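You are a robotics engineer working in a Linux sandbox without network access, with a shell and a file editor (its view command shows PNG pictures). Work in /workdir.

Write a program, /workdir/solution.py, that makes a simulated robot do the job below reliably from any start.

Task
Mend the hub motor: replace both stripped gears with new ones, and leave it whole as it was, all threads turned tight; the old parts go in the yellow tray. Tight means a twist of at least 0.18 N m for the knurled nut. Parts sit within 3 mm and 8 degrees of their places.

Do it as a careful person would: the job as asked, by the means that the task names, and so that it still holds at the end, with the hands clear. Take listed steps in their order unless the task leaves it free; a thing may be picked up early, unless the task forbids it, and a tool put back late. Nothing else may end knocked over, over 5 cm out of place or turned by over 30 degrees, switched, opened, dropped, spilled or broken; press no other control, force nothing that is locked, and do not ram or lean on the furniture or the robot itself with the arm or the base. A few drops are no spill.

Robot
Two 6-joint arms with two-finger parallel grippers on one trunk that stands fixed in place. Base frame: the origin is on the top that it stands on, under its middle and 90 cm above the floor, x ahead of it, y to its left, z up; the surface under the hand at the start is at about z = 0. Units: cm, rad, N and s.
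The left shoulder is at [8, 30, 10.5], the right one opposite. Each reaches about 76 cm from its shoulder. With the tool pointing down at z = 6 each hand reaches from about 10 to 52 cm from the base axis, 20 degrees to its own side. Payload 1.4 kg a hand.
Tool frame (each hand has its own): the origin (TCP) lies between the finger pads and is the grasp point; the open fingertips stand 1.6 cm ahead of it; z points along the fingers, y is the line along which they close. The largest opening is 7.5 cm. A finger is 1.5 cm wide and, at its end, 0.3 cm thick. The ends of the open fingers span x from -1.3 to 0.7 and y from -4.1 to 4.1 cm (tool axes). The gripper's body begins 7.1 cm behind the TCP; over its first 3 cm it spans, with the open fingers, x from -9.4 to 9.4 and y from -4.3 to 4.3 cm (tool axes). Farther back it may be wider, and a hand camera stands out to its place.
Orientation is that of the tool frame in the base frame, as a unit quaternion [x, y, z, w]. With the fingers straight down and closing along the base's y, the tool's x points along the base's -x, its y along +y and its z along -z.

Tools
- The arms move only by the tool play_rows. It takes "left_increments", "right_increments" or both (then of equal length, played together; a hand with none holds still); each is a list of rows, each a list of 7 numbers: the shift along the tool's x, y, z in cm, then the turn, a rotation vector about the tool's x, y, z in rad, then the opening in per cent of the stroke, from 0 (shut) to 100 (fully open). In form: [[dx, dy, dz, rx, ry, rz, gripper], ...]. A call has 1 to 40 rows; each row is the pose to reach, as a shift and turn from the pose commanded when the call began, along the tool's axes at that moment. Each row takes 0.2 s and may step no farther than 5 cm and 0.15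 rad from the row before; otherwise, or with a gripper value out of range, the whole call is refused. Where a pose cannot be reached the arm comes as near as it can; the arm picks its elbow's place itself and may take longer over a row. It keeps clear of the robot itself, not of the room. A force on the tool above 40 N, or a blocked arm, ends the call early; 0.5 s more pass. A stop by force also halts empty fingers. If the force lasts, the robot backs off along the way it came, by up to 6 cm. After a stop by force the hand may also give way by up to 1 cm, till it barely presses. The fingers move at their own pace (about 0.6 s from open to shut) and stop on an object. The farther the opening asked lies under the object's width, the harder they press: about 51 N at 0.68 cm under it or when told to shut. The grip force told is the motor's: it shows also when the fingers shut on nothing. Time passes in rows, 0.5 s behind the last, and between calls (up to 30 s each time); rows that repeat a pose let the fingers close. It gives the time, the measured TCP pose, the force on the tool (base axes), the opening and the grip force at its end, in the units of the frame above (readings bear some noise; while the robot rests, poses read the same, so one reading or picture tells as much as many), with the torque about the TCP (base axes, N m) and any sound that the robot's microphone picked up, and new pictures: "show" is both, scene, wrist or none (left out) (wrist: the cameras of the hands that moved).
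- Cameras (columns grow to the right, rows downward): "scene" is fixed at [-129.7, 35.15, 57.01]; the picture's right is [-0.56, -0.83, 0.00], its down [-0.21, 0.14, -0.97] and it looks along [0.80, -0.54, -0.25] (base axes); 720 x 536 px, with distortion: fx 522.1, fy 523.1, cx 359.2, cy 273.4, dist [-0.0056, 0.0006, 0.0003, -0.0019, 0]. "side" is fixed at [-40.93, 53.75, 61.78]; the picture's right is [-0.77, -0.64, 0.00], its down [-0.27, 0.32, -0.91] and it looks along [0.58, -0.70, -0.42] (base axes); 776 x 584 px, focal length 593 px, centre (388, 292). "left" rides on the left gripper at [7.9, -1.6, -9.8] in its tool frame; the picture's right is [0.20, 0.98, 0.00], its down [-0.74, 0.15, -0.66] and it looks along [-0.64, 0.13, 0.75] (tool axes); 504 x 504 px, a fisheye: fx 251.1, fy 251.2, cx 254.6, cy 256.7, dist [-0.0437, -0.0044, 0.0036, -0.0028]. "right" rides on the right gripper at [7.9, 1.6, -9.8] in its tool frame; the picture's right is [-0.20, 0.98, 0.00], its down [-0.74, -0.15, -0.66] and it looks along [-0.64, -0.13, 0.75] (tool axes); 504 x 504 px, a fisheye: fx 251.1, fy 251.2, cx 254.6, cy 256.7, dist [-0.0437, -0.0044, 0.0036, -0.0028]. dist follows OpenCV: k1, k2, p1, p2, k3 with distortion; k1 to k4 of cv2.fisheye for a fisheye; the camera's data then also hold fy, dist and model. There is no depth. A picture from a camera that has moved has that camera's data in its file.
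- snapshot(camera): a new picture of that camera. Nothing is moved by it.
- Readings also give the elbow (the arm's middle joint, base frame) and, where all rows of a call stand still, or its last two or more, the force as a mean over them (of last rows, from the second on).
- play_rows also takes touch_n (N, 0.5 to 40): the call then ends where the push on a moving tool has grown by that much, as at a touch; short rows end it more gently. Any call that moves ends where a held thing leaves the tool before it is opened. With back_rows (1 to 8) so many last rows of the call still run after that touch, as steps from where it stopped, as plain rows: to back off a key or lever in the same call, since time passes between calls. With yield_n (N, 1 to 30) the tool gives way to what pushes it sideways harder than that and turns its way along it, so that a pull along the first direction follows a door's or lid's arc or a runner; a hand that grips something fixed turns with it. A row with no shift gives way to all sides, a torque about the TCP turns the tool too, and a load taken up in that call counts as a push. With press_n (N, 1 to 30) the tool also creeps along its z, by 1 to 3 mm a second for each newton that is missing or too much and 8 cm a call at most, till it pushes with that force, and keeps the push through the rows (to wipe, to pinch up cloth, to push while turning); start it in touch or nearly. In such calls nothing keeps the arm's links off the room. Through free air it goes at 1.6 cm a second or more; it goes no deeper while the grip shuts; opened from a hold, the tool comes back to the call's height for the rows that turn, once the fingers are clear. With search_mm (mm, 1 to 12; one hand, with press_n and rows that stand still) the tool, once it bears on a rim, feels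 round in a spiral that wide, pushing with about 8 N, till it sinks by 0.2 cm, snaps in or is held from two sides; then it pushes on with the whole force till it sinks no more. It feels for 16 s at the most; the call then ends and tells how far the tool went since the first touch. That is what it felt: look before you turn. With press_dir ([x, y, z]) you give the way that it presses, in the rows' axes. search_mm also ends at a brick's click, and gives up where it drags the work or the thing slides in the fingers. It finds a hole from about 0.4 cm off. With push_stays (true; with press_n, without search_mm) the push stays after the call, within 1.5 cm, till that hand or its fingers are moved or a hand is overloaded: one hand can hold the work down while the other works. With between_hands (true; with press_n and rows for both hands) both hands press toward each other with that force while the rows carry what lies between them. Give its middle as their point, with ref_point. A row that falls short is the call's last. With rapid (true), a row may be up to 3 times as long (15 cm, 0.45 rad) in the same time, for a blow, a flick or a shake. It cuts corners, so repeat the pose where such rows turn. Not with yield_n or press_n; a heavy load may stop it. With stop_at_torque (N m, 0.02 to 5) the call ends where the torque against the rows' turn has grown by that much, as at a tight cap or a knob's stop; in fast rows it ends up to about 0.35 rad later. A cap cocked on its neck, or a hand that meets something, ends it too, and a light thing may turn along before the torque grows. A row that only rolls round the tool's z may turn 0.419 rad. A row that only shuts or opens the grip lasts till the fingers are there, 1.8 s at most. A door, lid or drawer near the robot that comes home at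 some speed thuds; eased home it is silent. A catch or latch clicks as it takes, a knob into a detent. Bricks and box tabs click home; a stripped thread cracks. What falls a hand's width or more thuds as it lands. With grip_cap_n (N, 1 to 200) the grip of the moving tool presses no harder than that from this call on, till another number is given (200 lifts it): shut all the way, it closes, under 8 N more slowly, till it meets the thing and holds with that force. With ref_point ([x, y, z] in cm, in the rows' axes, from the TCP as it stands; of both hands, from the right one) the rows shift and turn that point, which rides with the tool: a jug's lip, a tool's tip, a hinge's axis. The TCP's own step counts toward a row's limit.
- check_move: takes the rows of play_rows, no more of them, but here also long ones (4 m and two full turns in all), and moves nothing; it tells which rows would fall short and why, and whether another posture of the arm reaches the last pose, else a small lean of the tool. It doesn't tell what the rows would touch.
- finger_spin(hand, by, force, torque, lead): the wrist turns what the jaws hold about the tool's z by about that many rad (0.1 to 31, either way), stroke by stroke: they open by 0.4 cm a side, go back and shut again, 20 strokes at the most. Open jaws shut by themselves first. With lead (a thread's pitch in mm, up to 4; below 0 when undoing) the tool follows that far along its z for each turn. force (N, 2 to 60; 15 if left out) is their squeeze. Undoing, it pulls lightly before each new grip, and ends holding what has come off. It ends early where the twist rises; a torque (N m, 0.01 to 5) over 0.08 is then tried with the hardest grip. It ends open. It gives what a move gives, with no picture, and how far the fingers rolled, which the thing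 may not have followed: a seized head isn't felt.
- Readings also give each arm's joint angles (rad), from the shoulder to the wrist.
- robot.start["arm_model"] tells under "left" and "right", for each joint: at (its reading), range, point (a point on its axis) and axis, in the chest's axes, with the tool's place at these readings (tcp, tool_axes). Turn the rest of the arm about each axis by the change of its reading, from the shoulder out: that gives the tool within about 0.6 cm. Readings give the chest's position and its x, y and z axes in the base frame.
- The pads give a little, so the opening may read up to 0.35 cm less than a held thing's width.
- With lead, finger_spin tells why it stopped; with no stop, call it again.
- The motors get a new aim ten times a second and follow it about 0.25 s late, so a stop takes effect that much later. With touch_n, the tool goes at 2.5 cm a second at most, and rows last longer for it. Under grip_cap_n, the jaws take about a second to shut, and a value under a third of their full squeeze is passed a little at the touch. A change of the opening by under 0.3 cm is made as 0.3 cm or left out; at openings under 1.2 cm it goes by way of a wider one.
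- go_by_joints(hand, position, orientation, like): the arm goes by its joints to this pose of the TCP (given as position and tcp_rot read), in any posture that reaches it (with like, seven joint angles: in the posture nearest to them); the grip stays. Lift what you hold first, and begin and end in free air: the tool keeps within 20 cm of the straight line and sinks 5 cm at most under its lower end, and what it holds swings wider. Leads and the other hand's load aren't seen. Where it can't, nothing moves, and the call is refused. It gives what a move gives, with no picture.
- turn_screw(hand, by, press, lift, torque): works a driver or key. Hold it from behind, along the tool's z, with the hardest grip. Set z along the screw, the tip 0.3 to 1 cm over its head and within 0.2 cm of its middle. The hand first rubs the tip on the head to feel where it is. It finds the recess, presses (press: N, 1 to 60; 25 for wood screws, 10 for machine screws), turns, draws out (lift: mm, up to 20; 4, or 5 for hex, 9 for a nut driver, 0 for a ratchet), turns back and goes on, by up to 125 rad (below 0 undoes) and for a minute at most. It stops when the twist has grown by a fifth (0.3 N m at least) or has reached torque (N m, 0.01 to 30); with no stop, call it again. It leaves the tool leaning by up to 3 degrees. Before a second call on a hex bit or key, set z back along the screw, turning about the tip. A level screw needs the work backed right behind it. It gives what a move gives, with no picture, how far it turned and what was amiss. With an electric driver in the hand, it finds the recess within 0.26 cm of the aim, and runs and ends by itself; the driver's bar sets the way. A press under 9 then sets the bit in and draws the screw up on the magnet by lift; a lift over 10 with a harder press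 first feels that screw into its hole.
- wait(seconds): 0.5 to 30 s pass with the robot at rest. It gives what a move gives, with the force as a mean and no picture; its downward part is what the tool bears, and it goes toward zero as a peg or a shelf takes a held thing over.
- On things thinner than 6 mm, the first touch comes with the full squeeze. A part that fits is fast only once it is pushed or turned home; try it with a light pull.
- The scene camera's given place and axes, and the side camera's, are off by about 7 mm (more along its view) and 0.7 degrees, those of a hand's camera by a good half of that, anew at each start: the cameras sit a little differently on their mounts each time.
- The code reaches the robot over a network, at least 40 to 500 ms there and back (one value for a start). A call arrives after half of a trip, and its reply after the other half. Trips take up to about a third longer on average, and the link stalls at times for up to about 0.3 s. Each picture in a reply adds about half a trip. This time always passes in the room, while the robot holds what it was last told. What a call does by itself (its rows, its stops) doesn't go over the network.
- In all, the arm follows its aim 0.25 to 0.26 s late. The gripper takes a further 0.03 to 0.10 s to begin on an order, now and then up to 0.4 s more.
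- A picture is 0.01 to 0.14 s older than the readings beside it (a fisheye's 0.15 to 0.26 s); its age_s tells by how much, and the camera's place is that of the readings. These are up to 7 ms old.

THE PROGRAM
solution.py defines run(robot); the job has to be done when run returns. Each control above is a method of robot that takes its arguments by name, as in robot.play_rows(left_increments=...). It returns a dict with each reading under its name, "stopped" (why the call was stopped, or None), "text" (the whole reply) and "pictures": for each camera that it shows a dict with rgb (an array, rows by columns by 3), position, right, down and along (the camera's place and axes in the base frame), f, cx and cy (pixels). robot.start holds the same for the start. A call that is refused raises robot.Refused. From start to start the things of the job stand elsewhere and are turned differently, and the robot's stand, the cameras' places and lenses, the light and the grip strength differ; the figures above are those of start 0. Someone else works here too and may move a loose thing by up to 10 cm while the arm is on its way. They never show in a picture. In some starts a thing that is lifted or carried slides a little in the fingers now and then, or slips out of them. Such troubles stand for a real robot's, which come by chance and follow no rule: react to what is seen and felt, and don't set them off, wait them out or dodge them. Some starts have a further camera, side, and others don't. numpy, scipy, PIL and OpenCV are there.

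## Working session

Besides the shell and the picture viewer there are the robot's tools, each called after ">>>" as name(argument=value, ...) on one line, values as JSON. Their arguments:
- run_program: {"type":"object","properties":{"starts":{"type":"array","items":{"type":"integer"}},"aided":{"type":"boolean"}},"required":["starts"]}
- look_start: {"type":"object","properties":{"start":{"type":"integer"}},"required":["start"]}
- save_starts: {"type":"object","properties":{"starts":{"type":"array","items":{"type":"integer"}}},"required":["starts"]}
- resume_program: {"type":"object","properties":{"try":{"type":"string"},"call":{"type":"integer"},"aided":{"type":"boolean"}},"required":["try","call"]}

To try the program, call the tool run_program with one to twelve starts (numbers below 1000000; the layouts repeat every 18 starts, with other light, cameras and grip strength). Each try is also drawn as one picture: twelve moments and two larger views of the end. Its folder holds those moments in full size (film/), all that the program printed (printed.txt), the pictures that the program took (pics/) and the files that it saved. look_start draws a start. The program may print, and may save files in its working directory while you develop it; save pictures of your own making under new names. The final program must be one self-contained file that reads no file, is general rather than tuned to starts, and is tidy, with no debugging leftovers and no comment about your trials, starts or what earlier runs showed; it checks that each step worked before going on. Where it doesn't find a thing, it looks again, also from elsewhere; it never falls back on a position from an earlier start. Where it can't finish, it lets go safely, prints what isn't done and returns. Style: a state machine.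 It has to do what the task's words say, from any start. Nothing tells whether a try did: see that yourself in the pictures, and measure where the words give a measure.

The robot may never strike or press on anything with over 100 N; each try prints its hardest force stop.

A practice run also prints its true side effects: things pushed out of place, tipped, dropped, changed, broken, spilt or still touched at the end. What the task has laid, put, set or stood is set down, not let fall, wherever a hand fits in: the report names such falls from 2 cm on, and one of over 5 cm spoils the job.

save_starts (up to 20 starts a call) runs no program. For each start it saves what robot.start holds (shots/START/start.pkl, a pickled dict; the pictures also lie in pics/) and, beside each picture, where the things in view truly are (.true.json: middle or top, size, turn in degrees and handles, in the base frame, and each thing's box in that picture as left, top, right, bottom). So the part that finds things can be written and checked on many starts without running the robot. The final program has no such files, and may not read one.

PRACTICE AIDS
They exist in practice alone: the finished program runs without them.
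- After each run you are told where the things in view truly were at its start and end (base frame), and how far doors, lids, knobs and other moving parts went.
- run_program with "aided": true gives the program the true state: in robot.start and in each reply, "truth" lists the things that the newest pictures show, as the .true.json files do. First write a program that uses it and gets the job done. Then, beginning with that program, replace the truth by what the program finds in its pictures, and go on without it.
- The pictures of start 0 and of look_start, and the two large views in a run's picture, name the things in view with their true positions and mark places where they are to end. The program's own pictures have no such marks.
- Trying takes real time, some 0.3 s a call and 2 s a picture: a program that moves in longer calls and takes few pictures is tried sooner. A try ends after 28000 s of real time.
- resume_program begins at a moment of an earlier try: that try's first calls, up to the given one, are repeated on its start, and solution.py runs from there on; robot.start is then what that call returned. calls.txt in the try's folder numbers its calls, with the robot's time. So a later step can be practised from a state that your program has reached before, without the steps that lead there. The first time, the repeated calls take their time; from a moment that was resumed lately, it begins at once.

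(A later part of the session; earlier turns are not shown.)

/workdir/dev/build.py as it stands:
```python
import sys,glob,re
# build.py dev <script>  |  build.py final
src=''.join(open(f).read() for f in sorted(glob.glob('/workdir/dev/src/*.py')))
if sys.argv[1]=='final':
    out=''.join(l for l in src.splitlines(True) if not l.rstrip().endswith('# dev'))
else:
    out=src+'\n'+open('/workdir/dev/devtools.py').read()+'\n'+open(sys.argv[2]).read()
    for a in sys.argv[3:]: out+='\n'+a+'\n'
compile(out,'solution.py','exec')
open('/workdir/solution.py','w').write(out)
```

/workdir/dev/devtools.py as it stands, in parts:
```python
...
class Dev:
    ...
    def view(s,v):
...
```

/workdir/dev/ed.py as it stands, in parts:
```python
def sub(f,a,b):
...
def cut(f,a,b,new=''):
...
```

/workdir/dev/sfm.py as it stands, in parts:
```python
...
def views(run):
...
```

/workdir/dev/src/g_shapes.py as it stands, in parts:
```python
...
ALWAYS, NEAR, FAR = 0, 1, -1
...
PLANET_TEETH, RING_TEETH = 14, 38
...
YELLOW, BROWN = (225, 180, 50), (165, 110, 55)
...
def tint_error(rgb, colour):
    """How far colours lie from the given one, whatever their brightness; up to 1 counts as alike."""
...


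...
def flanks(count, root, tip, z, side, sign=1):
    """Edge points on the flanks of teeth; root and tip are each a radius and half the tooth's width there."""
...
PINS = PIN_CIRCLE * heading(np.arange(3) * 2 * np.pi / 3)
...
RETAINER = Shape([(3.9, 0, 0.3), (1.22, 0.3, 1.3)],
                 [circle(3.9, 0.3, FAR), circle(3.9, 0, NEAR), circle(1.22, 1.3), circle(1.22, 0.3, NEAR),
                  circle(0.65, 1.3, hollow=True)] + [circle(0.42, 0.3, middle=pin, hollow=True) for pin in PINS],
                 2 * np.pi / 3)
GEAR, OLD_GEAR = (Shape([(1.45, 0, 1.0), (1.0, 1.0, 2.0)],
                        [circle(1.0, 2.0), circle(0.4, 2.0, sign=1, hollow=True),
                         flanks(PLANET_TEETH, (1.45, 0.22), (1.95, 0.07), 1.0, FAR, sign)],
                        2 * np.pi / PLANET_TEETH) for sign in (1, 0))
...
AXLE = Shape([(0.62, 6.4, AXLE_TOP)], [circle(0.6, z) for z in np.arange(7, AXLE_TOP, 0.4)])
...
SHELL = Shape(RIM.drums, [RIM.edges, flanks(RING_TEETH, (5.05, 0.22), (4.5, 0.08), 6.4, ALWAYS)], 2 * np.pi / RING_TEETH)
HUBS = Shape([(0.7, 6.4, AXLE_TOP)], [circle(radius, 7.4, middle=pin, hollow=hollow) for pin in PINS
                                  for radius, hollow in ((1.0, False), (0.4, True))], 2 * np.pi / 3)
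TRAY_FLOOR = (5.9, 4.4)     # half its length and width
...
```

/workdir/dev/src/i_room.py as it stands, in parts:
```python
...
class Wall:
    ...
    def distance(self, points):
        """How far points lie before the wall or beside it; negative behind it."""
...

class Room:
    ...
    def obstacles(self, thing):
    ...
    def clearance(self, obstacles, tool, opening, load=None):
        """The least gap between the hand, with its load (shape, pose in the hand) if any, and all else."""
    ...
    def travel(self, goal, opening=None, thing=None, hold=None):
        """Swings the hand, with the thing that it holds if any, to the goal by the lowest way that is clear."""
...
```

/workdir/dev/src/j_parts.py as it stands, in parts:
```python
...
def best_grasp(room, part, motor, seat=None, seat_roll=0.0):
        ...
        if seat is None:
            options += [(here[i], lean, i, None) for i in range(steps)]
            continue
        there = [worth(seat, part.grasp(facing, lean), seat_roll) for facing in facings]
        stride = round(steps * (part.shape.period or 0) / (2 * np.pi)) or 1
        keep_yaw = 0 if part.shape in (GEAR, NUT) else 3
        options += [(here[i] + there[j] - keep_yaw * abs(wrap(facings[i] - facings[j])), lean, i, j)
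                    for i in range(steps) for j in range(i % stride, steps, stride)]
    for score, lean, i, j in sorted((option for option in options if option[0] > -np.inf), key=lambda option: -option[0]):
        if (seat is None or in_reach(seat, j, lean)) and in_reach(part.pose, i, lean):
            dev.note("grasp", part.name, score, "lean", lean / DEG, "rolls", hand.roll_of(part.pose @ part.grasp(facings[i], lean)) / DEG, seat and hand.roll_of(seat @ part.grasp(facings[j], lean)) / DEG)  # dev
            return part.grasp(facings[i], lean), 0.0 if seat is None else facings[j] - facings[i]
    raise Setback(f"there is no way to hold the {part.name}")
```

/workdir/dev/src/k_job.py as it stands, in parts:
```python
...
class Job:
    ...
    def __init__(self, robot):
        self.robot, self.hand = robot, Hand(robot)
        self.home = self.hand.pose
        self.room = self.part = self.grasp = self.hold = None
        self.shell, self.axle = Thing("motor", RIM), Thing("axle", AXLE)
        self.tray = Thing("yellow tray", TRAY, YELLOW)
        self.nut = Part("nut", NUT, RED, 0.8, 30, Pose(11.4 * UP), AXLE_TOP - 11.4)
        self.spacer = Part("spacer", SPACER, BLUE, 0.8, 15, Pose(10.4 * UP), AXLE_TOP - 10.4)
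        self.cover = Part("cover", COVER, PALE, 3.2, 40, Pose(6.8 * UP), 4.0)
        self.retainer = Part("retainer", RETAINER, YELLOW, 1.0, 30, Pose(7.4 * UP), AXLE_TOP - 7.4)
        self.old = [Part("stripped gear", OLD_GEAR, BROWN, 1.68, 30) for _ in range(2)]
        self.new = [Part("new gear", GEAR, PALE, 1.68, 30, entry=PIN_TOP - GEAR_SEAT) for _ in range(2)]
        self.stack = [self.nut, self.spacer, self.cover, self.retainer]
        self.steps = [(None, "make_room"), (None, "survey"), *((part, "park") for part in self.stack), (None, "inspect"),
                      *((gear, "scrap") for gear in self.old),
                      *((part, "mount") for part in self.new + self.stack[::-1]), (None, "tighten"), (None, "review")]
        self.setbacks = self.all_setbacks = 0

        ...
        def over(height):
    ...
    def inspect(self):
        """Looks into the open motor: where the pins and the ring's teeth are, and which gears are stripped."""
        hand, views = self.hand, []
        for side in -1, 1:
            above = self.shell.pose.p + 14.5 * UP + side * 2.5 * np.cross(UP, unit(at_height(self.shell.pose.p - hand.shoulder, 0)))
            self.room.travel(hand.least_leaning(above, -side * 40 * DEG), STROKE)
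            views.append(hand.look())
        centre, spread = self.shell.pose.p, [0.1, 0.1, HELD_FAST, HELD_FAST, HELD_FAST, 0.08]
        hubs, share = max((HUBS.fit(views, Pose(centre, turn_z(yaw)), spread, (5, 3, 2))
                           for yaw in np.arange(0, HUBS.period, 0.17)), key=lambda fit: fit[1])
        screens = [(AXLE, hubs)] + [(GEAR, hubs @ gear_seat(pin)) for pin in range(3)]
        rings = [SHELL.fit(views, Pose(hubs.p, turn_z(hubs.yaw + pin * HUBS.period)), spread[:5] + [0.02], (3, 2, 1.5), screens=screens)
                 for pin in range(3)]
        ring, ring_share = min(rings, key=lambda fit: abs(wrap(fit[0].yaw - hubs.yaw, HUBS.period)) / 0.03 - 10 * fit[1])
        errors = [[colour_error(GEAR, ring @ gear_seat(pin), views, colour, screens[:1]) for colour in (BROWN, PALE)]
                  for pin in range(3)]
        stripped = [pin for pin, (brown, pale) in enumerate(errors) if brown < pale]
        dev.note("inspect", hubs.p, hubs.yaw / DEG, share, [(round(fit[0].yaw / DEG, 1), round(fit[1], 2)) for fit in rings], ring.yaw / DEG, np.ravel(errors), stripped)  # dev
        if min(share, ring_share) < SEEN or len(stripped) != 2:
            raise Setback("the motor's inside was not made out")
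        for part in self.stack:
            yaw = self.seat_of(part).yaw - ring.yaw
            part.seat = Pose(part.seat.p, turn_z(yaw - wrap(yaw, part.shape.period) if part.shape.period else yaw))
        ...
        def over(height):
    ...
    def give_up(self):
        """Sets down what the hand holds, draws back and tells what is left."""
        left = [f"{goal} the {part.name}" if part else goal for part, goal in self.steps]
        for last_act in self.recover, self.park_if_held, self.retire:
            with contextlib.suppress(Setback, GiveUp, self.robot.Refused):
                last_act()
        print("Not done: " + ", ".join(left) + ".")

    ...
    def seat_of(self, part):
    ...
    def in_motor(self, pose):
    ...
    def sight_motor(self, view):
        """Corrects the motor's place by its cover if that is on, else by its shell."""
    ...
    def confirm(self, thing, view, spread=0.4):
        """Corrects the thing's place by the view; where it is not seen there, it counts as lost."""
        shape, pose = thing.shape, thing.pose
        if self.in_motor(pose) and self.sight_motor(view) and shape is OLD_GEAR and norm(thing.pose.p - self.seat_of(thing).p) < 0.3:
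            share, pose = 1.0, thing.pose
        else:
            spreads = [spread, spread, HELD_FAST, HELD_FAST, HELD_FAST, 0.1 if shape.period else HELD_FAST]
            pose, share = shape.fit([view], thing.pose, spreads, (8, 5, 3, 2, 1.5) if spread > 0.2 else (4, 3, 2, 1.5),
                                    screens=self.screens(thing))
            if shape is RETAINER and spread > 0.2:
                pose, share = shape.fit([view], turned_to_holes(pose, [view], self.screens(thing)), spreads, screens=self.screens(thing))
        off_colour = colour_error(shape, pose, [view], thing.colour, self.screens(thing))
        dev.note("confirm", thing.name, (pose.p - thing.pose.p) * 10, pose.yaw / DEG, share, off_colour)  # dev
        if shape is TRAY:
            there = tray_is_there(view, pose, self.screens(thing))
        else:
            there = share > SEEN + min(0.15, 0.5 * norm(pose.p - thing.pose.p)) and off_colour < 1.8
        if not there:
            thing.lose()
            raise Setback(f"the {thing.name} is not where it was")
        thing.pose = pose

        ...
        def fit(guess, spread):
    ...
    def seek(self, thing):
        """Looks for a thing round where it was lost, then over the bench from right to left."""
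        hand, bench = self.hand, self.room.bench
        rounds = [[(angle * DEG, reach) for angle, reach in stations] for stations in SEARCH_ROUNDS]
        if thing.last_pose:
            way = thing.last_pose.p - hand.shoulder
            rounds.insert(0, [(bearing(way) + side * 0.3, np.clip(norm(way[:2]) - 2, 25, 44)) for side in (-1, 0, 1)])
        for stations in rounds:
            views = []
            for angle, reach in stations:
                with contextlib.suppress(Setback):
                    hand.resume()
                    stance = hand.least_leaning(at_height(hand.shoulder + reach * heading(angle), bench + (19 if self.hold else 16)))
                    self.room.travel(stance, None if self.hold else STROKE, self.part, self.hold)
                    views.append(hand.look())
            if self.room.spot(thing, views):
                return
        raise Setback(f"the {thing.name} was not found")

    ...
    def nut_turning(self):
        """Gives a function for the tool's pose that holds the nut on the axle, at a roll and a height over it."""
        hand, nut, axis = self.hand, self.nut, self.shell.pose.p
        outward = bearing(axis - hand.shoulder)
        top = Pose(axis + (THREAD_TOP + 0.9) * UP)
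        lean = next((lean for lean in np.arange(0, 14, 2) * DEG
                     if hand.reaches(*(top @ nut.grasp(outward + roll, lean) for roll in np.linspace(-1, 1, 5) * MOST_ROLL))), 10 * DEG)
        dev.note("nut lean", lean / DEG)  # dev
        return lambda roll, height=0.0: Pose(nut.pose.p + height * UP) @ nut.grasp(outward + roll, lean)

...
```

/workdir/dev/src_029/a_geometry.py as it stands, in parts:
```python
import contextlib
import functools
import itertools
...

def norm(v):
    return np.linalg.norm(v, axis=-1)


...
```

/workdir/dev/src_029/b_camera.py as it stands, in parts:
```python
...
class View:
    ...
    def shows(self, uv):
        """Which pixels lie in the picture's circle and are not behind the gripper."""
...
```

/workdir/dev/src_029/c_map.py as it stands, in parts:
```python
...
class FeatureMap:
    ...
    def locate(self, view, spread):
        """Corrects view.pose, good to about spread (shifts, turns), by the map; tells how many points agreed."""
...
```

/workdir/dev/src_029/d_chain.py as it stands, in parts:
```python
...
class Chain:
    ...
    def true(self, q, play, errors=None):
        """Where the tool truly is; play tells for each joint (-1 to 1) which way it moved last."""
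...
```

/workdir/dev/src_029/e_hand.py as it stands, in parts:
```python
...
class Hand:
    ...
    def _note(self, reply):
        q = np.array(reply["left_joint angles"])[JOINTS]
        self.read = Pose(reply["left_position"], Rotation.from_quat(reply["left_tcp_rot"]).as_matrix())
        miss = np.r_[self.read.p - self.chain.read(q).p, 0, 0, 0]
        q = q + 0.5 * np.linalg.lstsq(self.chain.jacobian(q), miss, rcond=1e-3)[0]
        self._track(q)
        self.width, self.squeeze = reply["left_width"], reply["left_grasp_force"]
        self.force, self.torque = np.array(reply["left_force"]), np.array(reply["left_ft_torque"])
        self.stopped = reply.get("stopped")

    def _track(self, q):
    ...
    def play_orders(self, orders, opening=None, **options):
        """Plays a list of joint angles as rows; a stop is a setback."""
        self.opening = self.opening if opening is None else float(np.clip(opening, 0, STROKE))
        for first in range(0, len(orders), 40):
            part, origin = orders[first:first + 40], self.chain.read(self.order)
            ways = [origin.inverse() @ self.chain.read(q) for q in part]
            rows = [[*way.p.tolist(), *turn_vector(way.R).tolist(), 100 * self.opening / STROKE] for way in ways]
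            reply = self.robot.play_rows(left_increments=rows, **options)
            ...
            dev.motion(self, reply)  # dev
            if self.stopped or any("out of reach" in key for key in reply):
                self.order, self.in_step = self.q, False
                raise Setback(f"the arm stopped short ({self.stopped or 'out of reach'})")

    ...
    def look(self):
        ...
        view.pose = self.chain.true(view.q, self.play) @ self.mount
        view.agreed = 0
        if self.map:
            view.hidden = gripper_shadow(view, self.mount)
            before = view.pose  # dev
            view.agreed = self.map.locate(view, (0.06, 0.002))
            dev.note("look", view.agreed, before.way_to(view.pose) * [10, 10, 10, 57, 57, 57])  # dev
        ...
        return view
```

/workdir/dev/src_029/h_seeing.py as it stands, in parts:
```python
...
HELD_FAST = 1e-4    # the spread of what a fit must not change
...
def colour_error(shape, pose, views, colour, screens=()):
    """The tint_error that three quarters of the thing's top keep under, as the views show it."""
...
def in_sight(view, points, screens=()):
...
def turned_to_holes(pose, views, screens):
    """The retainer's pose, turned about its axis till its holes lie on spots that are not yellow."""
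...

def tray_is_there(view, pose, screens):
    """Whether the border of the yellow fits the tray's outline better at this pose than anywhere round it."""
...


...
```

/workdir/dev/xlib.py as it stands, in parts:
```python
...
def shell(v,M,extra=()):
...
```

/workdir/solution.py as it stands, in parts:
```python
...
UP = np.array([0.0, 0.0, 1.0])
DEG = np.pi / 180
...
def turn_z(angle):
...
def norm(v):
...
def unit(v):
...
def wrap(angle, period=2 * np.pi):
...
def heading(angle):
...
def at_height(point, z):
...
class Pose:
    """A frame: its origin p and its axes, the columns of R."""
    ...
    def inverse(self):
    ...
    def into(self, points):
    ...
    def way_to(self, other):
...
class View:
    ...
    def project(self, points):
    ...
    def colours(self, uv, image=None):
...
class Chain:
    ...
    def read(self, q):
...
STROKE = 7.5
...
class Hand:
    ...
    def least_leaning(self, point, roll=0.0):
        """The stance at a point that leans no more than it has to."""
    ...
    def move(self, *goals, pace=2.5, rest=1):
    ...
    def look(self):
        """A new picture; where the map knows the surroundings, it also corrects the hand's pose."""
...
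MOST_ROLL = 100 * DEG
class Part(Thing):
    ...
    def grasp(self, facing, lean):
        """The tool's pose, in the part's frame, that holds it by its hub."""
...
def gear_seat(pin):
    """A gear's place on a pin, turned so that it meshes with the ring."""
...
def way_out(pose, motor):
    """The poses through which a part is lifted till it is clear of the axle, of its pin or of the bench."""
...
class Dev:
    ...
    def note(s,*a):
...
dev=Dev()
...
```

```bash
cd /workdir/dev; cat src/c_map.py src/f_calibrate.py
```

```text
# ---------------------------------------------------------------- a map of the room's features

def features(view):
    """SIFT points of a view and their descriptors, scaled so that a dot product tells their likeness."""
    grey = cv2.cvtColor(view.rgb, cv2.COLOR_RGB2GRAY)
    sift = cv2.SIFT_create(contrastThreshold=0.022, enable_precise_upscale=True)
    keys, descriptors = sift.detectAndCompute(grey, None)
    if descriptors is None:
        return np.zeros((0, 2)), np.zeros((0, 128), np.float32)
    uv = np.array([key.pt for key in keys])
    keep = view.shows(uv) & (np.array([key.size for key in keys]) < 14)
    return uv[keep], np.sqrt(descriptors / descriptors.sum(1, keepdims=True))[keep]


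def best_pairs(likeness, allowed, ratio):
    """Rows and columns that choose each other, clearly, among the allowed pairs."""
    score = np.where(allowed, likeness, 0)
    if min(score.shape) < 2:
        return np.zeros(0, int), np.zeros(0, int)
    columns = score.argmax(1)
    second, first = np.partition(score, -2, 1)[:, -2:].T
    rows = np.arange(len(columns))
    good = (score.argmax(0)[columns] == rows) & (first > 0.86) & (1 - first < ratio * (1 - second))
    return rows[good], columns[good]


def pose_slopes(view, pose, points):
    """Pixels of the points, and their derivatives by the points and by a shift and turn of the camera."""
    local = pose.into(points)
    by_point = view.slopes(local) @ pose.R.T
    return view.pixels(local), by_point, np.concatenate([-by_point, np.cross(by_point, (points - pose.p)[:, None])], 2)


class FeatureMap:
    """Feature points in space, from a bundle adjustment that also corrects the poses of the given views."""

    def __init__(self, views):
        found = [features(view) for view in views]
        for gate, ratio, softness in ((0.05, 0.55, (4, 3, 2, 1.5, 1, 1, 0.7, 0.7)), (0.005, 0.7, (1, 0.7, 0.5, 0.5, 0.5))):
            self.points, owner, index, uv, descriptors = self._tracks(views, found, gate, ratio)
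            for soft in softness:
                error, firmness = self._adjust(views, owner, index, uv, soft)
        good = (error < 1.0) & (np.bincount(index, error < 1.0)[index] >= 2)
        self.support = np.bincount(owner[good], minlength=len(views))
        self.index, self.descriptors = index[good], descriptors[good]
        self.covariance = 0.3 ** 2 * np.linalg.inv(firmness)

    @staticmethod
    def _tracks(views, found, gate, ratio):
        """Chains matching features through the views and gives each chain a first place."""
        rays = [view.rays(uv) for view, (uv, _) in zip(views, found)]
        chains = {}
        for i, a in enumerate(views):
            for j, b in enumerate(views[:i]):
                base = b.pose.p - a.pose.p
                if norm(base) < 2:
                    continue
                allowed = np.abs(unit(np.cross(base, rays[i])) @ rays[j].T) < gate
                allowed &= (rays[i] @ unit(base))[:, None] > rays[j] @ unit(base) - gate
                for m, n in zip(*best_pairs(found[i][1] @ found[j][1].T, allowed, ratio)):
                    one, other = chains.get((i, m), {i: m}), chains.get((j, n), {j: n})
                    if not one.keys() & other.keys():
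                        joined = {**one, **other}
                        chains.update({key: joined for key in joined.items()})
        depths = np.geomspace(8, 500, 60)
        points, sightings = [], []
        for chain in {id(chain): chain for chain in chains.values() if len(chain) >= 3}.values():
            eyes = np.array([views[i].pose.p for i in chain])
            towards = np.array([rays[i][m] for i, m in chain.items()])
            places = eyes[0] + depths[:, None] * towards[0]
            misfit = norm(unit(places[:, None] - eyes) - towards).mean(1)
            if misfit.min() < gate + 0.01:
                sightings += [(i, len(points), m) for i, m in chain.items()]
                points.append(places[misfit.argmin()])
        if len(points) < 60:
            raise Setback("too few features to correct the arm's readings by")
        owner, index, _ = np.array(sightings).T
        return (np.array(points), owner, index, np.array([found[i][0][m] for i, _, m in sightings]),
                np.array([found[i][1][m] for i, _, m in sightings]))

    def _adjust(self, views, owner, index, uv, soft):
        """One robust step of the bundle adjustment."""
        n, m = len(views), len(self.points)
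        cameras, camera_pull = np.zeros((n, 6, n, 6)), np.zeros((n, 6))
        firmness, point_pull = np.tile(np.eye(3) * 1e-6, (m, 1, 1)), np.zeros((m, 3))
        link, error = np.zeros((m, n, 6, 3)), np.zeros(len(uv))
        prior = np.array([0.1] * 3 + [1.0] * 3)
        for i, view in enumerate(views):
            mine = owner == i
            k = index[mine]
            pixels, by_point, by_pose = pose_slopes(view, view.pose, self.points[k])
            r = pixels - uv[mine]
            error[mine] = norm(r)
            w = 1 / (1 + (norm(r) / soft) ** 2)
            cameras[i, :, i] = np.einsum("k,kai,kaj->ij", w, by_pose, by_pose) + np.diag(prior)
            camera_pull[i] = np.einsum("k,kai,ka->i", w, by_pose, r) + prior * view.told.way_to(view.pose)
            firmness[k] += np.einsum("k,kai,kaj->kij", w, by_point, by_point)
            point_pull[k] += np.einsum("k,kai,ka->ki", w, by_point, r)
            link[k, i] = np.einsum("k,kai,kaj->kij", w, by_pose, by_point)
        link = link.reshape(m, 6 * n, 3)
        loose = np.linalg.inv(firmness)
        gain = link @ loose
        reduced = cameras.reshape(6 * n, 6 * n) - np.tensordot(gain, link, ([0, 2], [0, 2]))
        step = -np.linalg.solve(reduced, camera_pull.ravel() - np.einsum("kij,kj->i", gain, point_pull))
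        shift = -np.einsum("kij,kj->ki", loose, point_pull + step @ link)
        most = 0.3 * norm(self.points - views[0].pose.p)
        self.points += shift * np.minimum(1, most / (norm(shift) + 1e-9))[:, None]
        for view, way in zip(views, step.reshape(n, 6)):
            view.pose = view.pose.moved(way[:3], way[3:])
        return error, firmness

    def reframe(self, views, pivot, rotation, scale):
        """Turns and scales the map and its views about a point."""
        self.points = pivot + scale * (self.points - pivot) @ rotation.T
        self.covariance = rotation @ self.covariance @ rotation.T
        for view in views:
            view.pose = Pose(pivot + scale * rotation @ (view.pose.p - pivot), rotation @ view.pose.R)

    def locate(self, view, spread):
        """Corrects view.pose, good to about spread (shifts, turns), by the map; tells how many points agreed."""
        uv, descriptors = features(view)
        expected = view.project(self.points)[self.index]
        near = np.abs(uv[:, None] - expected).max(2) < 10
        rows, columns = best_pairs(descriptors @ self.descriptors.T, near, 1.01)
        if len(rows) < 12:
            return 0
        uv, index = uv[rows], self.index[columns]
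        pose, prior = view.pose, np.repeat(spread, 3) ** -2.0
        for soft in (12, 6, 3, 2, 2):
            pixels, by_point, by_pose = pose_slopes(view, pose, self.points[index])
            trust = np.linalg.inv(by_point @ self.covariance[index] @ by_point.transpose(0, 2, 1) + 0.3 ** 2 * np.eye(2))
            r = pixels - uv
            misfit = np.einsum("ka,kab,kb->k", r, trust, r)
            weighted = (trust @ by_pose) / (1 + misfit / soft ** 2)[:, None, None]
            way = -np.linalg.solve(np.einsum("kai,kaj->ij", weighted, by_pose) + np.diag(prior),
                                   np.einsum("kai,ka->i", weighted, r) + prior * view.pose.way_to(pose))
            pose = pose.moved(way[:3], way[3:])
        agreed = int((misfit < 9).sum())
        if agreed >= 12:
            view.pose = pose
        return agreed


# ---------------------------------------------------------------- calibration

# A finger's outline as the camera sees it, in tool axes, y counted outward from the pad.
FINGER = np.array([[-3.26, 0.12, -1.69], [-1.81, 0.02, -0.06], [-0.49, 0.02, 1.40], [0.68, 0.02, 1.36],
                   [0.61, 0.28, 1.26], [0.64, 0.74, -1.39], [0.65, 1.53, -3.32]])
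FINGER_ROOT = np.array([[-5.0, 0.0, -5.0], [-5.0, 0.0, -8.0], [0.9, 0.0, -7.2], [0.7, 2.3, -7.2], [0.7, 2.3, -5.0]])
TIP = 1.45


def finger_outline(width):
    """Points on the outlines of both fingers, and the directions along and out of them."""
    points, along, outward = [], [], []
    for side in (-1, 1):
        corners = (FINGER + [0, width / 2, 0]) * [1, side, 1]
        for k, count in enumerate((8, 4, 3, 1, 8, 8)):
            edge = corners[k + 1] - corners[k]
            points += [corners[k] + edge * (n + 1) / (count + 1) for n in range(count)]
            along += [unit(edge)] * count
            outward += [[0.8, 0, 0.6] if k == 3 else [0, side * np.sign(k - 3), 0]] * count
    return np.array(points), np.array(along), np.array(outward, float)


def gripper_shadow(view, mount, margin=3):
    """The pixels that the gripper covers."""
    shadow = np.zeros(view.rgb.shape[:2], np.uint8)
    for side in (-1, 1):
        corners = (np.r_[FINGER, FINGER_ROOT] + [0, view.width / 2, 0]) * [1, side, 1]
        for piece in (corners[1:6], corners[[0, 1, 5, 6]], corners[[0, 6, 7, 8, 9, 10, 11]]):
            cv2.fillConvexPoly(shadow, cv2.convexHull(view.pixels(mount.into(piece)).round().astype(np.int32)), 1)
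    for body in ([[x, y, z] for x in (-6, 0.6) for y in (-4.3, 0, 4.3) for z in (-7.2, -9.8)],
                 [[x, y, z] for x in (-7, -2) for y in (-3, 3) for z in (-10, -20)]):
        cv2.fillConvexPoly(shadow, cv2.convexHull(view.pixels(mount.into(body)).round().astype(np.int32)), 1)
    return cv2.dilate(shadow, np.ones((2 * margin + 1,) * 2, np.uint8)) > 0


def mount_by_fingers(views, mount):
    """Shifts and rolls the camera's mount till the open fingers show where they are."""
    bright = np.percentile([view.rgb.max(2) for view in views], 75, axis=0)
    image = cv2.GaussianBlur(np.log(bright + 10).astype(np.float32), (0, 0), 1.5)
    view, steps = views[0], np.arange(-1.8, 1.81, 0.1)
    points, _, outward = finger_outline(view.width)
    shifts = np.stack(np.meshgrid(steps, steps, steps[::2]), -1).reshape(-1, 1, 3)
    outside, inside = (view.colours(view.pixels(mount.into(points + k * outward) - shifts), image) for k in (0.12, -0.12))
    mount = mount.moved(mount.R @ shifts[(outside - inside).mean(1).argmax(), 0])

    def outline(x, view):
        points, along, outward = finger_outline(view.width)
        moved = mount.moved(x[:3], [0, 0, x[3]])
        return moved.into(points), along @ moved.R, outward @ moved.R, np.ones(len(points), bool), -np.ones(len(points))

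    x, share, _ = fit_outline(views, outline, [0.5, 0.5, 0.5, 0.01], (4, 3, 2, 1.5))
    if share < 0.5:
        raise Setback("the fingers' outline was not found")
    return mount.moved(x[:3], [0, 0, x[3]])


def fit_chain(chain, views, mount):
    """Fits the chain's errors to the views' poses, and the mount's turn about the fingertips; gives the mount."""
    tips = Pose([0.3, 0.0, 1.0])
    spread = np.r_[chain.SPREAD, 0.007, 0.007]

    def parts(x):
        e = x * spread
        return chain.USUAL + e[:-2], tips.moved(0, [*e[-2:], 0]) @ tips.inverse() @ mount

    def residuals(x):
        errors, moved = parts(x)
        return np.ravel([(chain.true(view.q, view.play, errors) @ moved).way_to(view.pose) / np.repeat([0.025, 0.001], 3)
                         for view in views])

    x = gauss_newton(residuals, gauss_newton(residuals, 0 * spread, 3), 3, 3)
    dev.note("chain rms", residuals(x).reshape(-1, 6).std(0), "errors", np.degrees(parts(x)[0][:6]), "mount", (x * spread)[24:])  # dev
    if residuals(x).std() > 3:
        raise Setback("the pictures do not agree with the arm's readings")
    chain.errors, mount = parts(x)
    return mount


COVER_FACE = 5.42     # radius of the cover's flat top
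NUT_OVER_FACE = 2.9   # height of the nut's middle over it
FACE_HEIGHT = 9.2     # rough height of it over the bench


def blobs(mask, least):
    """The pixels (column, row) of each patch of the mask, largest first."""
    count, labels, stats, _ = cv2.connectedComponentsWithStats(mask.astype(np.uint8))
    return [np.argwhere(labels == k)[:, ::-1] for k in sorted(range(1, count), key=lambda k: -stats[k, 4])
            if stats[k, 4] >= least]


def fit_face(views, guess, spread, reaches):
    """Fits the rim of the cover's flat top: gives its shift, lean and growth, and the share of it that was seen."""
    angles = np.arange(60) * np.pi / 30

    def outline(x, view):
        axes = view.pose.R.T @ turn([x[3], x[4], 0])
        outward = heading(angles) @ axes.T
        points = view.pose.into(guess + x[:3]) + outward * COVER_FACE * (1 + x[5])
        return points, heading(angles + np.pi / 2) @ axes.T, outward, np.ones(60, bool), np.ones(60)

    return fit_outline(views, outline, spread, reaches)


def spot_motor(view):
    """The middle of the cover's top, found as a wide pale disc under a red nut; None if there is none."""
    r, g, b = np.moveaxis(cv2.GaussianBlur(view.rgb, (0, 0), 1).astype(float), 2, 0)
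    best, most = None, 36
    for patch in blobs((r > 1.9 * np.maximum(g, b)) & (r > 50), 120)[:8]:
        for height in (-1.5, 0, 1.5):
            nut = view.on_level(patch.mean(0), FACE_HEIGHT + NUT_OVER_FACE + height)
            area = len(patch) * (norm(nut - view.pose.p) / view.focal[0]) ** 2
            if 4 < area < 13:
                x, _, count = fit_face([view], nut - NUT_OVER_FACE * UP, [0.5, 0.5, 0.5, 0.04, 0.04, 0.001], (10, 7, 4, 3, 2))
                dev.note("motor?", nut, area, count, x[:3])  # dev
                if count > most and norm(x[:3]) < 3.5:
                    best, most = nut - NUT_OVER_FACE * UP + x[:3], count
    return best


def find_motor(hand):
    for swing in (-40, -15, -60, 15, 45, -30):
        hand.move(hand.stance(at_height(hand.shoulder + 32 * heading(swing * DEG), 22), 22 * DEG, 10 * DEG))
        face = spot_motor(hand.look())
        if face is not None:
            return face
    raise GiveUp("the motor was not found")


def calibrate(hand, face):
    """Looks at the motor from all round and corrects the hand's readings by it; gives the cover's top and the views."""
    tour = [((0, 0, 19), 14, -45), ((0, 0, 17.5), 11, 20), ((0, 0, 18.5), 12, 85), ((-4, -8, 17.5), 13, 40),
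            ((-8, 4, 18), 6, 30), ((-9, 12, 13), 0, 55), ((2, 16, 12), 0, -25), ((-5, 26, 12), 0, -45),
            ((-3, 32, 14), 5, 30), ((-4, 24, 14), 0, 5), ((-6, 15, 17), 25, -10), ((-5, 8, 17), 8, -20)]
    views = []
    for (x, y, z), lean, roll in tour:
        hand.move(hand.stance([face[0] + x, face[1] + y, z], lean * DEG, roll * DEG), rest=2)
        views.append(hand.look())
    mount = mount_by_fingers(views, hand.mount)
    for view in views:
        view.hidden = gripper_shadow(view, mount)
    room = FeatureMap(views)
    for view in views[1], views[0], views[2], views[4]:
        guess = spot_motor(view)
        if guess is not None:
            x, share, _ = fit_face(views, guess, [1, 1, 1, 0.03, 0.03, 0.01], (12, 8, 5, 3, 2, 2))
            dev.note("face", guess + x[:3], np.degrees(x[3:5]), x[5], share, "map", len(room.points), room.support)  # dev
            if share > 0.6:
                break
    else:
        raise Setback("the motor's cover could not be measured")
    face = guess + x[:3]
    room.reframe(views, face, turn([x[3], x[4], 0]).T, 1 / (1 + x[5]))
    for view in views:
        view.hidden = np.zeros_like(view.hidden)
    firm = [view for view, support in zip(views, room.support) if support >= 30]
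    if len(firm) < 8:
        raise Setback("too few of the pictures can be placed")
    for _ in range(2):
        mount = fit_chain(hand.chain, firm, mount_by_fingers(views, mount))
    for view in views:
        view.hidden = gripper_shadow(view, mount)
        if view not in firm:
            view.pose = hand.chain.true(view.q, view.play) @ mount
    hand.mount, hand.map = mount, room
    return face, views
```

```bash
cd /workdir/dev; python build.py final; cat > unused.py <<'E'
import ast,collections
src=open('/workdir/solution.py').read(); t=ast.parse(src)
loads=collections.Counter(); attrs=collections.Counter()
for n in ast.walk(t):
    if isinstance(n,ast.Name) and isinstance(n.ctx,ast.Load): loads[n.id]+=1
    if isinstance(n,ast.Attribute) and isinstance(n.ctx,ast.Load): attrs[n.attr]+=1
    if isinstance(n,ast.Constant) and isinstance(n.value,str): attrs[n.value]+=1
import builtins
defined=set(dir(builtins))
for n in ast.walk(t):
    if isinstance(n,(ast.FunctionDef,ast.ClassDef)):
        defined.add(n.name)
        if not loads[n.name] and not attrs[n.name] and not n.name.startswith('__'): print('unused def',n.name)
    if isinstance(n,ast.Attribute) and isinstance(n.ctx,ast.Store) and not attrs[n.attr]: print('unused attr',n.attr,n.lineno)
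    if isinstance(n,ast.Name) and isinstance(n.ctx,ast.Store): defined.add(n.id)
    if isinstance(n,ast.arg): defined.add(n.arg)
    if isinstance(n,ast.alias):
        a=n.asname or n.name; defined.add(a)
        if not loads[a]: print('unused import',a)
    if isinstance(n,ast.ExceptHandler) and n.name: defined.add(n.name)
    if isinstance(n,ast.FunctionDef):
        L={m.id for m in ast.walk(n) if isinstance(m,ast.Name) and isinstance(m.ctx,ast.Load)}
        for m in ast.walk(n):
            if isinstance(m,ast.Name) and isinstance(m.ctx,ast.Store) and m.id not in L and m.id!='_': print('unused local',n.name,m.id,m.lineno)
        for a in n.args.args:
            if a.arg not in L and a.arg!='self': print('unused arg',n.name,a.arg)
for n in t.body:
    if isinstance(n,ast.Assign):
        for m in ast.walk(n):
            if isinstance(m,ast.Name) and isinstance(m.ctx,ast.Store) and not loads[m.id]: print('unused global',m.id)
print('undefined',[k for k in loads if k not in defined])
print('lines',src.count('\n'),'longest',max(map(len,src.splitlines())),'over 130:',sum(len(l)>130 for l in src.splitlines()),'over 120:',sum(len(l)>120 for l in src.splitlines()))
E
python unused.py; grep -n -i -E "dev\b|start [0-9]|trial|debug" /workdir/solution.py
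```

```text
unused def turn_between
unused local best_grasp score 1312
unused attr agreed 602
unused attr force 483
unused attr agreed 605
undefined []
lines 1921 longest 137 over 130: 10 over 120: 29
```

```bash
cd /workdir/dev; cat > p.py <<'E'
from ed import *
cut('src/a_geometry.py','def turn_between','def norm')
sub('src/a_geometry.py','import contextlib\n','''"""Mends the hub motor with the left hand and its camera.

The hand first looks at the motor from all round and corrects the arm's readings by the pictures. It then
unscrews the nut, parks nut, spacer, cover and retainer on the bench, puts the stripped gears in the yellow
tray, sets the new ones on the pins, puts the other parts back and tightens the nut. Job is the state machine.
Lengths are in cm, angles in rad.
"""
import contextlib
''')
sub('src/c_map.py','''by the map; tells how many points agreed."""''','''by the map if enough of it shows."""''')
sub('src/c_map.py','''        if len(rows) < 12:
            return 0
''','''        if len(rows) < 12:
            return
''')
sub('src/c_map.py','''        agreed = int((misfit < 9).sum())
        if agreed >= 12:
            view.pose = pose
        return agreed
''','''        view.agreed = int((misfit < 9).sum())  # dev
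        if (misfit < 9).sum() >= 12:
            view.pose = pose
''')
sub('src/e_hand.py','''        view.agreed = 0
''','''        view.agreed = 0  # dev
''')
sub('src/e_hand.py','view.agreed = self.map.locate(view, (0.06, 0.002))','self.map.locate(view, (0.06, 0.002))')
sub('src/e_hand.py','''        self.width, self.squeeze = reply["left_width"], reply["left_grasp_force"]
        self.force, self.torque = np.array(reply["left_force"]), np.array(reply["left_ft_torque"])
        self.stopped = reply.get("stopped")
''','''        self.width, self.torque = reply["left_width"], np.array(reply["left_ft_torque"])
        self.squeeze, self.force, self.stopped = reply["left_grasp_force"], np.array(reply["left_force"]), reply.get("stopped")  # dev
''')
sub('src/e_hand.py','''            if self.stopped or any("out of reach" in key for key in reply):
''','''            if reply["stopped"] or any("out of reach" in key for key in reply):
''')
sub('src/e_hand.py','''({self.stopped or 'out of reach'})''','''({reply['stopped'] or 'out of reach'})''')
sub('src/j_parts.py','''    for score, lean, i, j in sorted((option for option in options if option[0] > -np.inf), key=lambda option: -option[0]):
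''','''    for score, lean, i, j in sorted(options, key=lambda option: -option[0]):
        if score == -np.inf:
            break
''')
sub('src/k_job.py','''        for last_act in self.recover, self.park_if_held, self.retire:
''','''        for last_act in [self.recover, self.park_if_held] * 3 + [self.retire]:
''')
E
python p.py; python build.py final; python unused.py; for f in src/*.py; do awk -v f=$f 'length>120 && !/# dev$/ {print f": "$0}' $f; done
```

```text
undefined []
lines 1919 longest 137 over 130: 10 over 120: 28
src/c_map.py:         for gate, ratio, softness in ((0.05, 0.55, (4, 3, 2, 1.5, 1, 1, 0.7, 0.7)), (0.005, 0.7, (1, 0.7, 0.5, 0.5, 0.5))):
src/c_map.py:             trust = np.linalg.inv(by_point @ self.covariance[index] @ by_point.transpose(0, 2, 1) + 0.3 ** 2 * np.eye(2))
src/d_chain.py:         middles = np.array([pivots[1], pivots[1:3].mean(0), pivots[2:4].mean(0), pivots[4], pivots[5], pose.out([0, 0, -10])])
src/f_calibrate.py:     outside, inside = (view.colours(view.pixels(mount.into(points + k * outward) - shifts), image) for k in (0.12, -0.12))
src/f_calibrate.py:         return np.ravel([(chain.true(view.q, view.play, errors) @ moved).way_to(view.pose) / np.repeat([0.025, 0.001], 3)
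src/f_calibrate.py:                 x, _, count = fit_face([view], nut - NUT_OVER_FACE * UP, [0.5, 0.5, 0.5, 0.04, 0.04, 0.001], (10, 7, 4, 3, 2))
src/g_shapes.py:         points, along, outward, (side, sign) = self.edges[:, :3], self.edges[:, 3:6], self.edges[:, 6:9], self.edges[:, 9:].T
src/g_shapes.py:                       [circle(0.4, 2.0, sign=1, hollow=True), flanks(PLANET_TEETH, (1.45, 0.22), (1.95, 0.07), 2.0, FAR, 0)],
src/g_shapes.py: SHELL = Shape(RIM.drums, [RIM.edges, flanks(RING_TEETH, (5.05, 0.22), (4.5, 0.08), 6.4, ALWAYS)], 2 * np.pi / RING_TEETH)
src/h_seeing.py:         return sum((np.minimum(tint_error(view.colours(view.project(points)), YELLOW), 2) - 1) @ in_sight(view, points, screens)
src/i_room.py:             gaps += [box_distance(norm(near[:, :2]) - shape.radius, np.abs(near[:, 2] - shape.height / 2) - shape.height / 2),
src/i_room.py:         for height, inward in sorted(itertools.product((0, 9, 12, 15, 18, 21), (0, 5, 12, 30)), key=lambda way: way[0] + way[1] ** 0.7):
src/i_room.py:             grids.append((grid, ((off_axis < 6.5) == on_motor) & within & (reach > 12) & (self.wall.distance(grid) > 1)))
src/k_job.py: SEARCH_ROUNDS = [[(-48, 32), (-58, 43), (-70, 40)], [(-70, 28), (-45, 28), (-25, 25), (0, 32)], [(10, 25), (30, 33), (45, 30), (65, 26)]]
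src/k_job.py:         self.steps = [(None, "make_room"), (None, "survey"), *((part, "park") for part in self.stack), (None, "inspect"),
src/k_job.py:             above = self.shell.pose.p + 14.5 * UP + side * 2.5 * np.cross(UP, unit(at_height(self.shell.pose.p - hand.shoulder, 0)))
src/k_job.py:         rings = [SHELL.fit(views, Pose(hubs.p, turn_z(hubs.yaw + pin * HUBS.period)), spread[:5] + [0.02], (3, 2, 1.5), screens=screens)
src/k_job.py:         ring, ring_share = min(rings, key=lambda fit: abs(wrap(fit[0].yaw - hubs.yaw, HUBS.period)) / 0.03 - 10 * fit[1])
src/k_job.py:         fits = hand.reaches(over(depth)) and self.room.clearance(self.room.obstacles(part), over(depth), hand.width) > -0.15
src/k_job.py:             hand.move(*(pose @ self.hold.inverse() for pose in way_out(hand.pose @ self.hold, self.shell.pose)), pace=0.5)
src/k_job.py:         return self.tray.pose is not None and (np.abs(self.tray.pose.into(points)[..., :2]) < np.subtract(TRAY_FLOOR, margin)).all(-1)
src/k_job.py:         if self.in_motor(pose) and self.sight_motor(view) and shape is OLD_GEAR and norm(thing.pose.p - self.seat_of(thing).p) < 0.3:
src/k_job.py:                 pose, share = shape.fit([view], turned_to_holes(pose, [view], self.screens(thing)), spreads, screens=self.screens(thing))
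src/k_job.py:         return max((part.shape.fit([view], pose.raised(height), spread, screens=self.screens(part)) for height in (0, 0.45, 0.9)),
src/k_job.py:         slid, slid_share = max((fit(expected.moved(-drop * UP, twist * UP), (0.03, 0.05, 0.15)) for drop, twist in slides),
src/k_job.py:                     stance = hand.least_leaning(at_height(hand.shoulder + reach * heading(angle), bench + (19 if self.hold else 16)))
src/k_job.py:             gap = min(self.room.clearance(obstacles, stance, gear.opening), *(norm((spot - place)[:2]) - 3.8 for place in taken), 1.2)
src/k_job.py:                      if hand.reaches(*(top @ nut.grasp(outward + roll, lean) for roll in np.linspace(-1, 1, 5) * MOST_ROLL))), 10 * DEG)
```

```bash
cd /workdir/dev; cp /workdir/solution.py /tmp/before.py; cat > p.py <<'E'
from ed import *
def brk(f,a,b,ind):
    sub('src/'+f,a+' '+b,a+'\n'+' '*ind+b)
brk('c_map.py','1, 1, 0.7, 0.7)),','(0.005',38)
sub('src/c_map.py','''            trust = np.linalg.inv(by_point @ self.covariance[index] @ by_point.transpose(0, 2, 1) + 0.3 ** 2 * np.eye(2))
''','''            doubt = by_point @ self.covariance[index] @ by_point.transpose(0, 2, 1)
            trust = np.linalg.inv(doubt + 0.3 ** 2 * np.eye(2))
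''')
brk('d_chain.py','pivots[4], pivots[5],','pose.out',28)
brk('f_calibrate.py','- shifts), image)','for k in',23)
sub('src/f_calibrate.py','''        return np.ravel([(chain.true(view.q, view.play, errors) @ moved).way_to(view.pose) / np.repeat([0.025, 0.001], 3)
                         for view in views])
''','''        misses = [(chain.true(view.q, view.play, errors) @ moved).way_to(view.pose) for view in views]
        return np.ravel(misses / np.repeat([0.025, 0.001], 3))
''')
brk('f_calibrate.py','[0.5, 0.5, 0.5, 0.04, 0.04, 0.001],','(10, 7',39)
sub('src/g_shapes.py','''        points, along, outward, (side, sign) = self.edges[:, :3], self.edges[:, 3:6], self.edges[:, 6:9], self.edges[:, 9:].T
''','''        points, along, outward = self.edges[:, :3], self.edges[:, 3:6], self.edges[:, 6:9]
        side, sign = self.edges[:, 9:].T
''')
sub('src/g_shapes.py','''hollow=True), flanks(PLANET_TEETH, (1.45, 0.22), (1.95, 0.07), 2.0, FAR, 0)],
                      GEAR.period)''','''hollow=True),
                       flanks(PLANET_TEETH, (1.45, 0.22), (1.95, 0.07), 2.0, FAR, 0)], GEAR.period)''')
brk('g_shapes.py','6.4, ALWAYS)],','2 * np.pi',14)
sub('src/g_shapes.py','''for pin in PINS
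                                  for radius''','''for pin in PINS
                                      for radius''')
sub('src/h_seeing.py','''        return sum((np.minimum(tint_error(view.colours(view.project(points)), YELLOW), 2) - 1) @ in_sight(view, points, screens)
                   for view in views)
''','''        return sum((np.minimum(tint_error(view.colours(view.project(points)), YELLOW), 2) - 1)
                   @ in_sight(view, points, screens) for view in views)
''')
brk('i_room.py','norm(near[:, :2]) - shape.radius,','np.abs',34)
sub('src/i_room.py','''        for height, inward in sorted(itertools.product((0, 9, 12, 15, 18, 21), (0, 5, 12, 30)), key=lambda way: way[0] + way[1] ** 0.7):
''','''        ways = itertools.product((0, 9, 12, 15, 18, 21), (0, 5, 12, 30))
        for height, inward in sorted(ways, key=lambda way: way[0] + way[1] ** 0.7):
''')
sub('src/i_room.py','''            grids.append((grid, ((off_axis < 6.5) == on_motor) & within & (reach > 12) & (self.wall.distance(grid) > 1)))
''','''            within &= (reach > 12) & (self.wall.distance(grid) > 1)
            grids.append((grid, within & ((off_axis < 6.5) == on_motor)))
''')
sub('src/k_job.py','(-70, 40)], [(-70, 28), (-45, 28), (-25, 25), (0, 32)], [(10','(-70, 40)],\n                 [(-70, 28), (-45, 28), (-25, 25), (0, 32)],\n                 [(10')
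cut('src/k_job.py','        self.steps = [(None, "make_room")','        self.setbacks = self.all','''        self.steps = [(None, "make_room"), (None, "survey"),
                      *((part, "park") for part in self.stack), (None, "inspect"),
                      *((gear, "scrap") for gear in self.old),
                      *((part, "mount") for part in self.new + self.stack[::-1]), (None, "tighten"), (None, "review")]
''')
cut('src/k_job.py','        hand, views = self.hand, []\n        for side in -1, 1:','        errors = [[','''        hand, centre, views = self.hand, self.shell.pose.p, []
        across = np.cross(UP, unit(at_height(centre - hand.shoulder, 0)))
        for side in -1, 1:
            self.room.travel(hand.least_leaning(centre + 14.5 * UP + side * 2.5 * across, -side * 40 * DEG), STROKE)
            views.append(hand.look())
        spread = [0.1, 0.1, HELD_FAST, HELD_FAST, HELD_FAST]
        hubs, share = max((HUBS.fit(views, Pose(centre, turn_z(yaw)), [*spread, 0.08], (5, 3, 2))
                           for yaw in np.arange(0, HUBS.period, 0.17)), key=lambda fit: fit[1])
        screens = [(AXLE, hubs)] + [(GEAR, hubs @ gear_seat(pin)) for pin in range(3)]
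        rings = [SHELL.fit(views, Pose(hubs.p, turn_z(hubs.yaw + pin * HUBS.period)), [*spread, 0.02], (3, 2, 1.5),
                           screens=screens) for pin in range(3)]
        ring, ring_share = max(rings, key=lambda fit: 10 * fit[1] - abs(wrap(fit[0].yaw - hubs.yaw, HUBS.period)) / 0.03)
''')
sub('src/k_job.py','''        ring, ring_share = max(rings, key=lambda fit: 10 * fit[1] - abs(wrap(fit[0].yaw - hubs.yaw, HUBS.period)) / 0.03)
''','''        ring, ring_share = max(rings, key=lambda fit: fit[1] - abs(wrap(fit[0].yaw - hubs.yaw, HUBS.period)) / 0.3)
''')
sub('src/k_job.py','''        fits = hand.reaches(over(depth)) and self.room.clearance(self.room.obstacles(part), over(depth), hand.width) > -0.15
        if not fits or self.setbacks == 4:
''','''        gap = self.room.clearance(self.room.obstacles(part), over(depth), hand.width)
        if gap <= -0.15 or not hand.reaches(over(depth)) or self.setbacks == 4:
''')
sub('src/k_job.py','''            hand.move(*(pose @ self.hold.inverse() for pose in way_out(hand.pose @ self.hold, self.shell.pose)), pace=0.5)
''','''            way = way_out(hand.pose @ self.hold, self.shell.pose)
            hand.move(*(pose @ self.hold.inverse() for pose in way), pace=0.5)
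''')
sub('src/k_job.py','''        return self.tray.pose is not None and (np.abs(self.tray.pose.into(points)[..., :2]) < np.subtract(TRAY_FLOOR, margin)).all(-1)
''','''        return (np.abs(self.tray.pose.into(points)[..., :2]) < np.subtract(TRAY_FLOOR, margin)).all(-1)
''')
cut('src/k_job.py','        shape, pose = thing.shape, thing.pose\n        if self.in_motor(pose)','        dev.note("confirm"','''        shape = thing.shape
        motor_seen = self.in_motor(thing.pose) and self.sight_motor(view)
        screens = self.screens(thing)
        if motor_seen and shape is OLD_GEAR and norm(thing.pose.p - self.seat_of(thing).p) < 0.3:
            pose, share = thing.pose, 1.0
        else:
            spreads = [spread, spread, HELD_FAST, HELD_FAST, HELD_FAST, 0.1 if shape.period else HELD_FAST]
            reaches = (8, 5, 3, 2, 1.5) if spread > 0.2 else (4, 3, 2, 1.5)
            pose, share = shape.fit([view], thing.pose, spreads, reaches, screens=screens)
            if shape is RETAINER and spread > 0.2:
                pose, share = shape.fit([view], turned_to_holes(pose, [view], screens), spreads, screens=screens)
        off_colour = colour_error(shape, pose, [view], thing.colour, screens)
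''')
sub('src/k_job.py','tray_is_there(view, pose, self.screens(thing))','tray_is_there(view, pose, screens)')
sub('src/k_job.py','''screens=self.screens(part)) for height in (0, 0.45, 0.9)),
                   key=''','''screens=self.screens(part))
                    for height in (0, 0.45, 0.9)), key=''')
sub('src/k_job.py','''(0.03, 0.05, 0.15)) for drop, twist in slides),
                               key=''','''(0.03, 0.05, 0.15))
                                for drop, twist in slides), key=''')
sub('src/k_job.py','        hand, bench = self.hand, self.room.bench\n','        hand, height = self.hand, self.room.bench + (19 if self.hold else 16)\n')
sub('src/k_job.py','heading(angle), bench + (19 if self.hold else 16)))','heading(angle), height))')
brk('k_job.py','stance, gear.opening),','*(norm((spot',22)
cut('src/k_job.py','        lean = next((lean for','        dev.note("nut lean"','''        rolls = np.linspace(-1, 1, 5) * MOST_ROLL
        lean = next((lean for lean in np.arange(0, 14, 2) * DEG
                     if hand.reaches(*(top @ nut.grasp(outward + roll, lean) for roll in rolls))), 10 * DEG)
''')
E
python p.py; python build.py final; python unused.py; grep -n "in_tray" src/*.py; for f in src/*.py; do awk -v f=$f 'length>120 && !/# dev$/ {print f": "$0}' $f; done
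```

```text
undefined []
lines 1937 longest 120 over 130: 0 over 120: 0
src/k_job.py:101:            if self.in_tray(part.pose.p):
src/k_job.py:397:    def in_tray(self, points, margin=0.0):
src/k_job.py:487:        rgb, shown = view.colours(view.project(grid)), in_sight(view, grid) & self.in_tray(grid, 0.3)
```

```bash
cd /workdir/dev; rm -rf src_032; cp -r src src_032; cp /workdir/solution.py final_032.py; md5sum /workdir/solution.py
```

```text
e1a93e09415a00e3a565f8f37b4ea9a9  /workdir/solution.py
```

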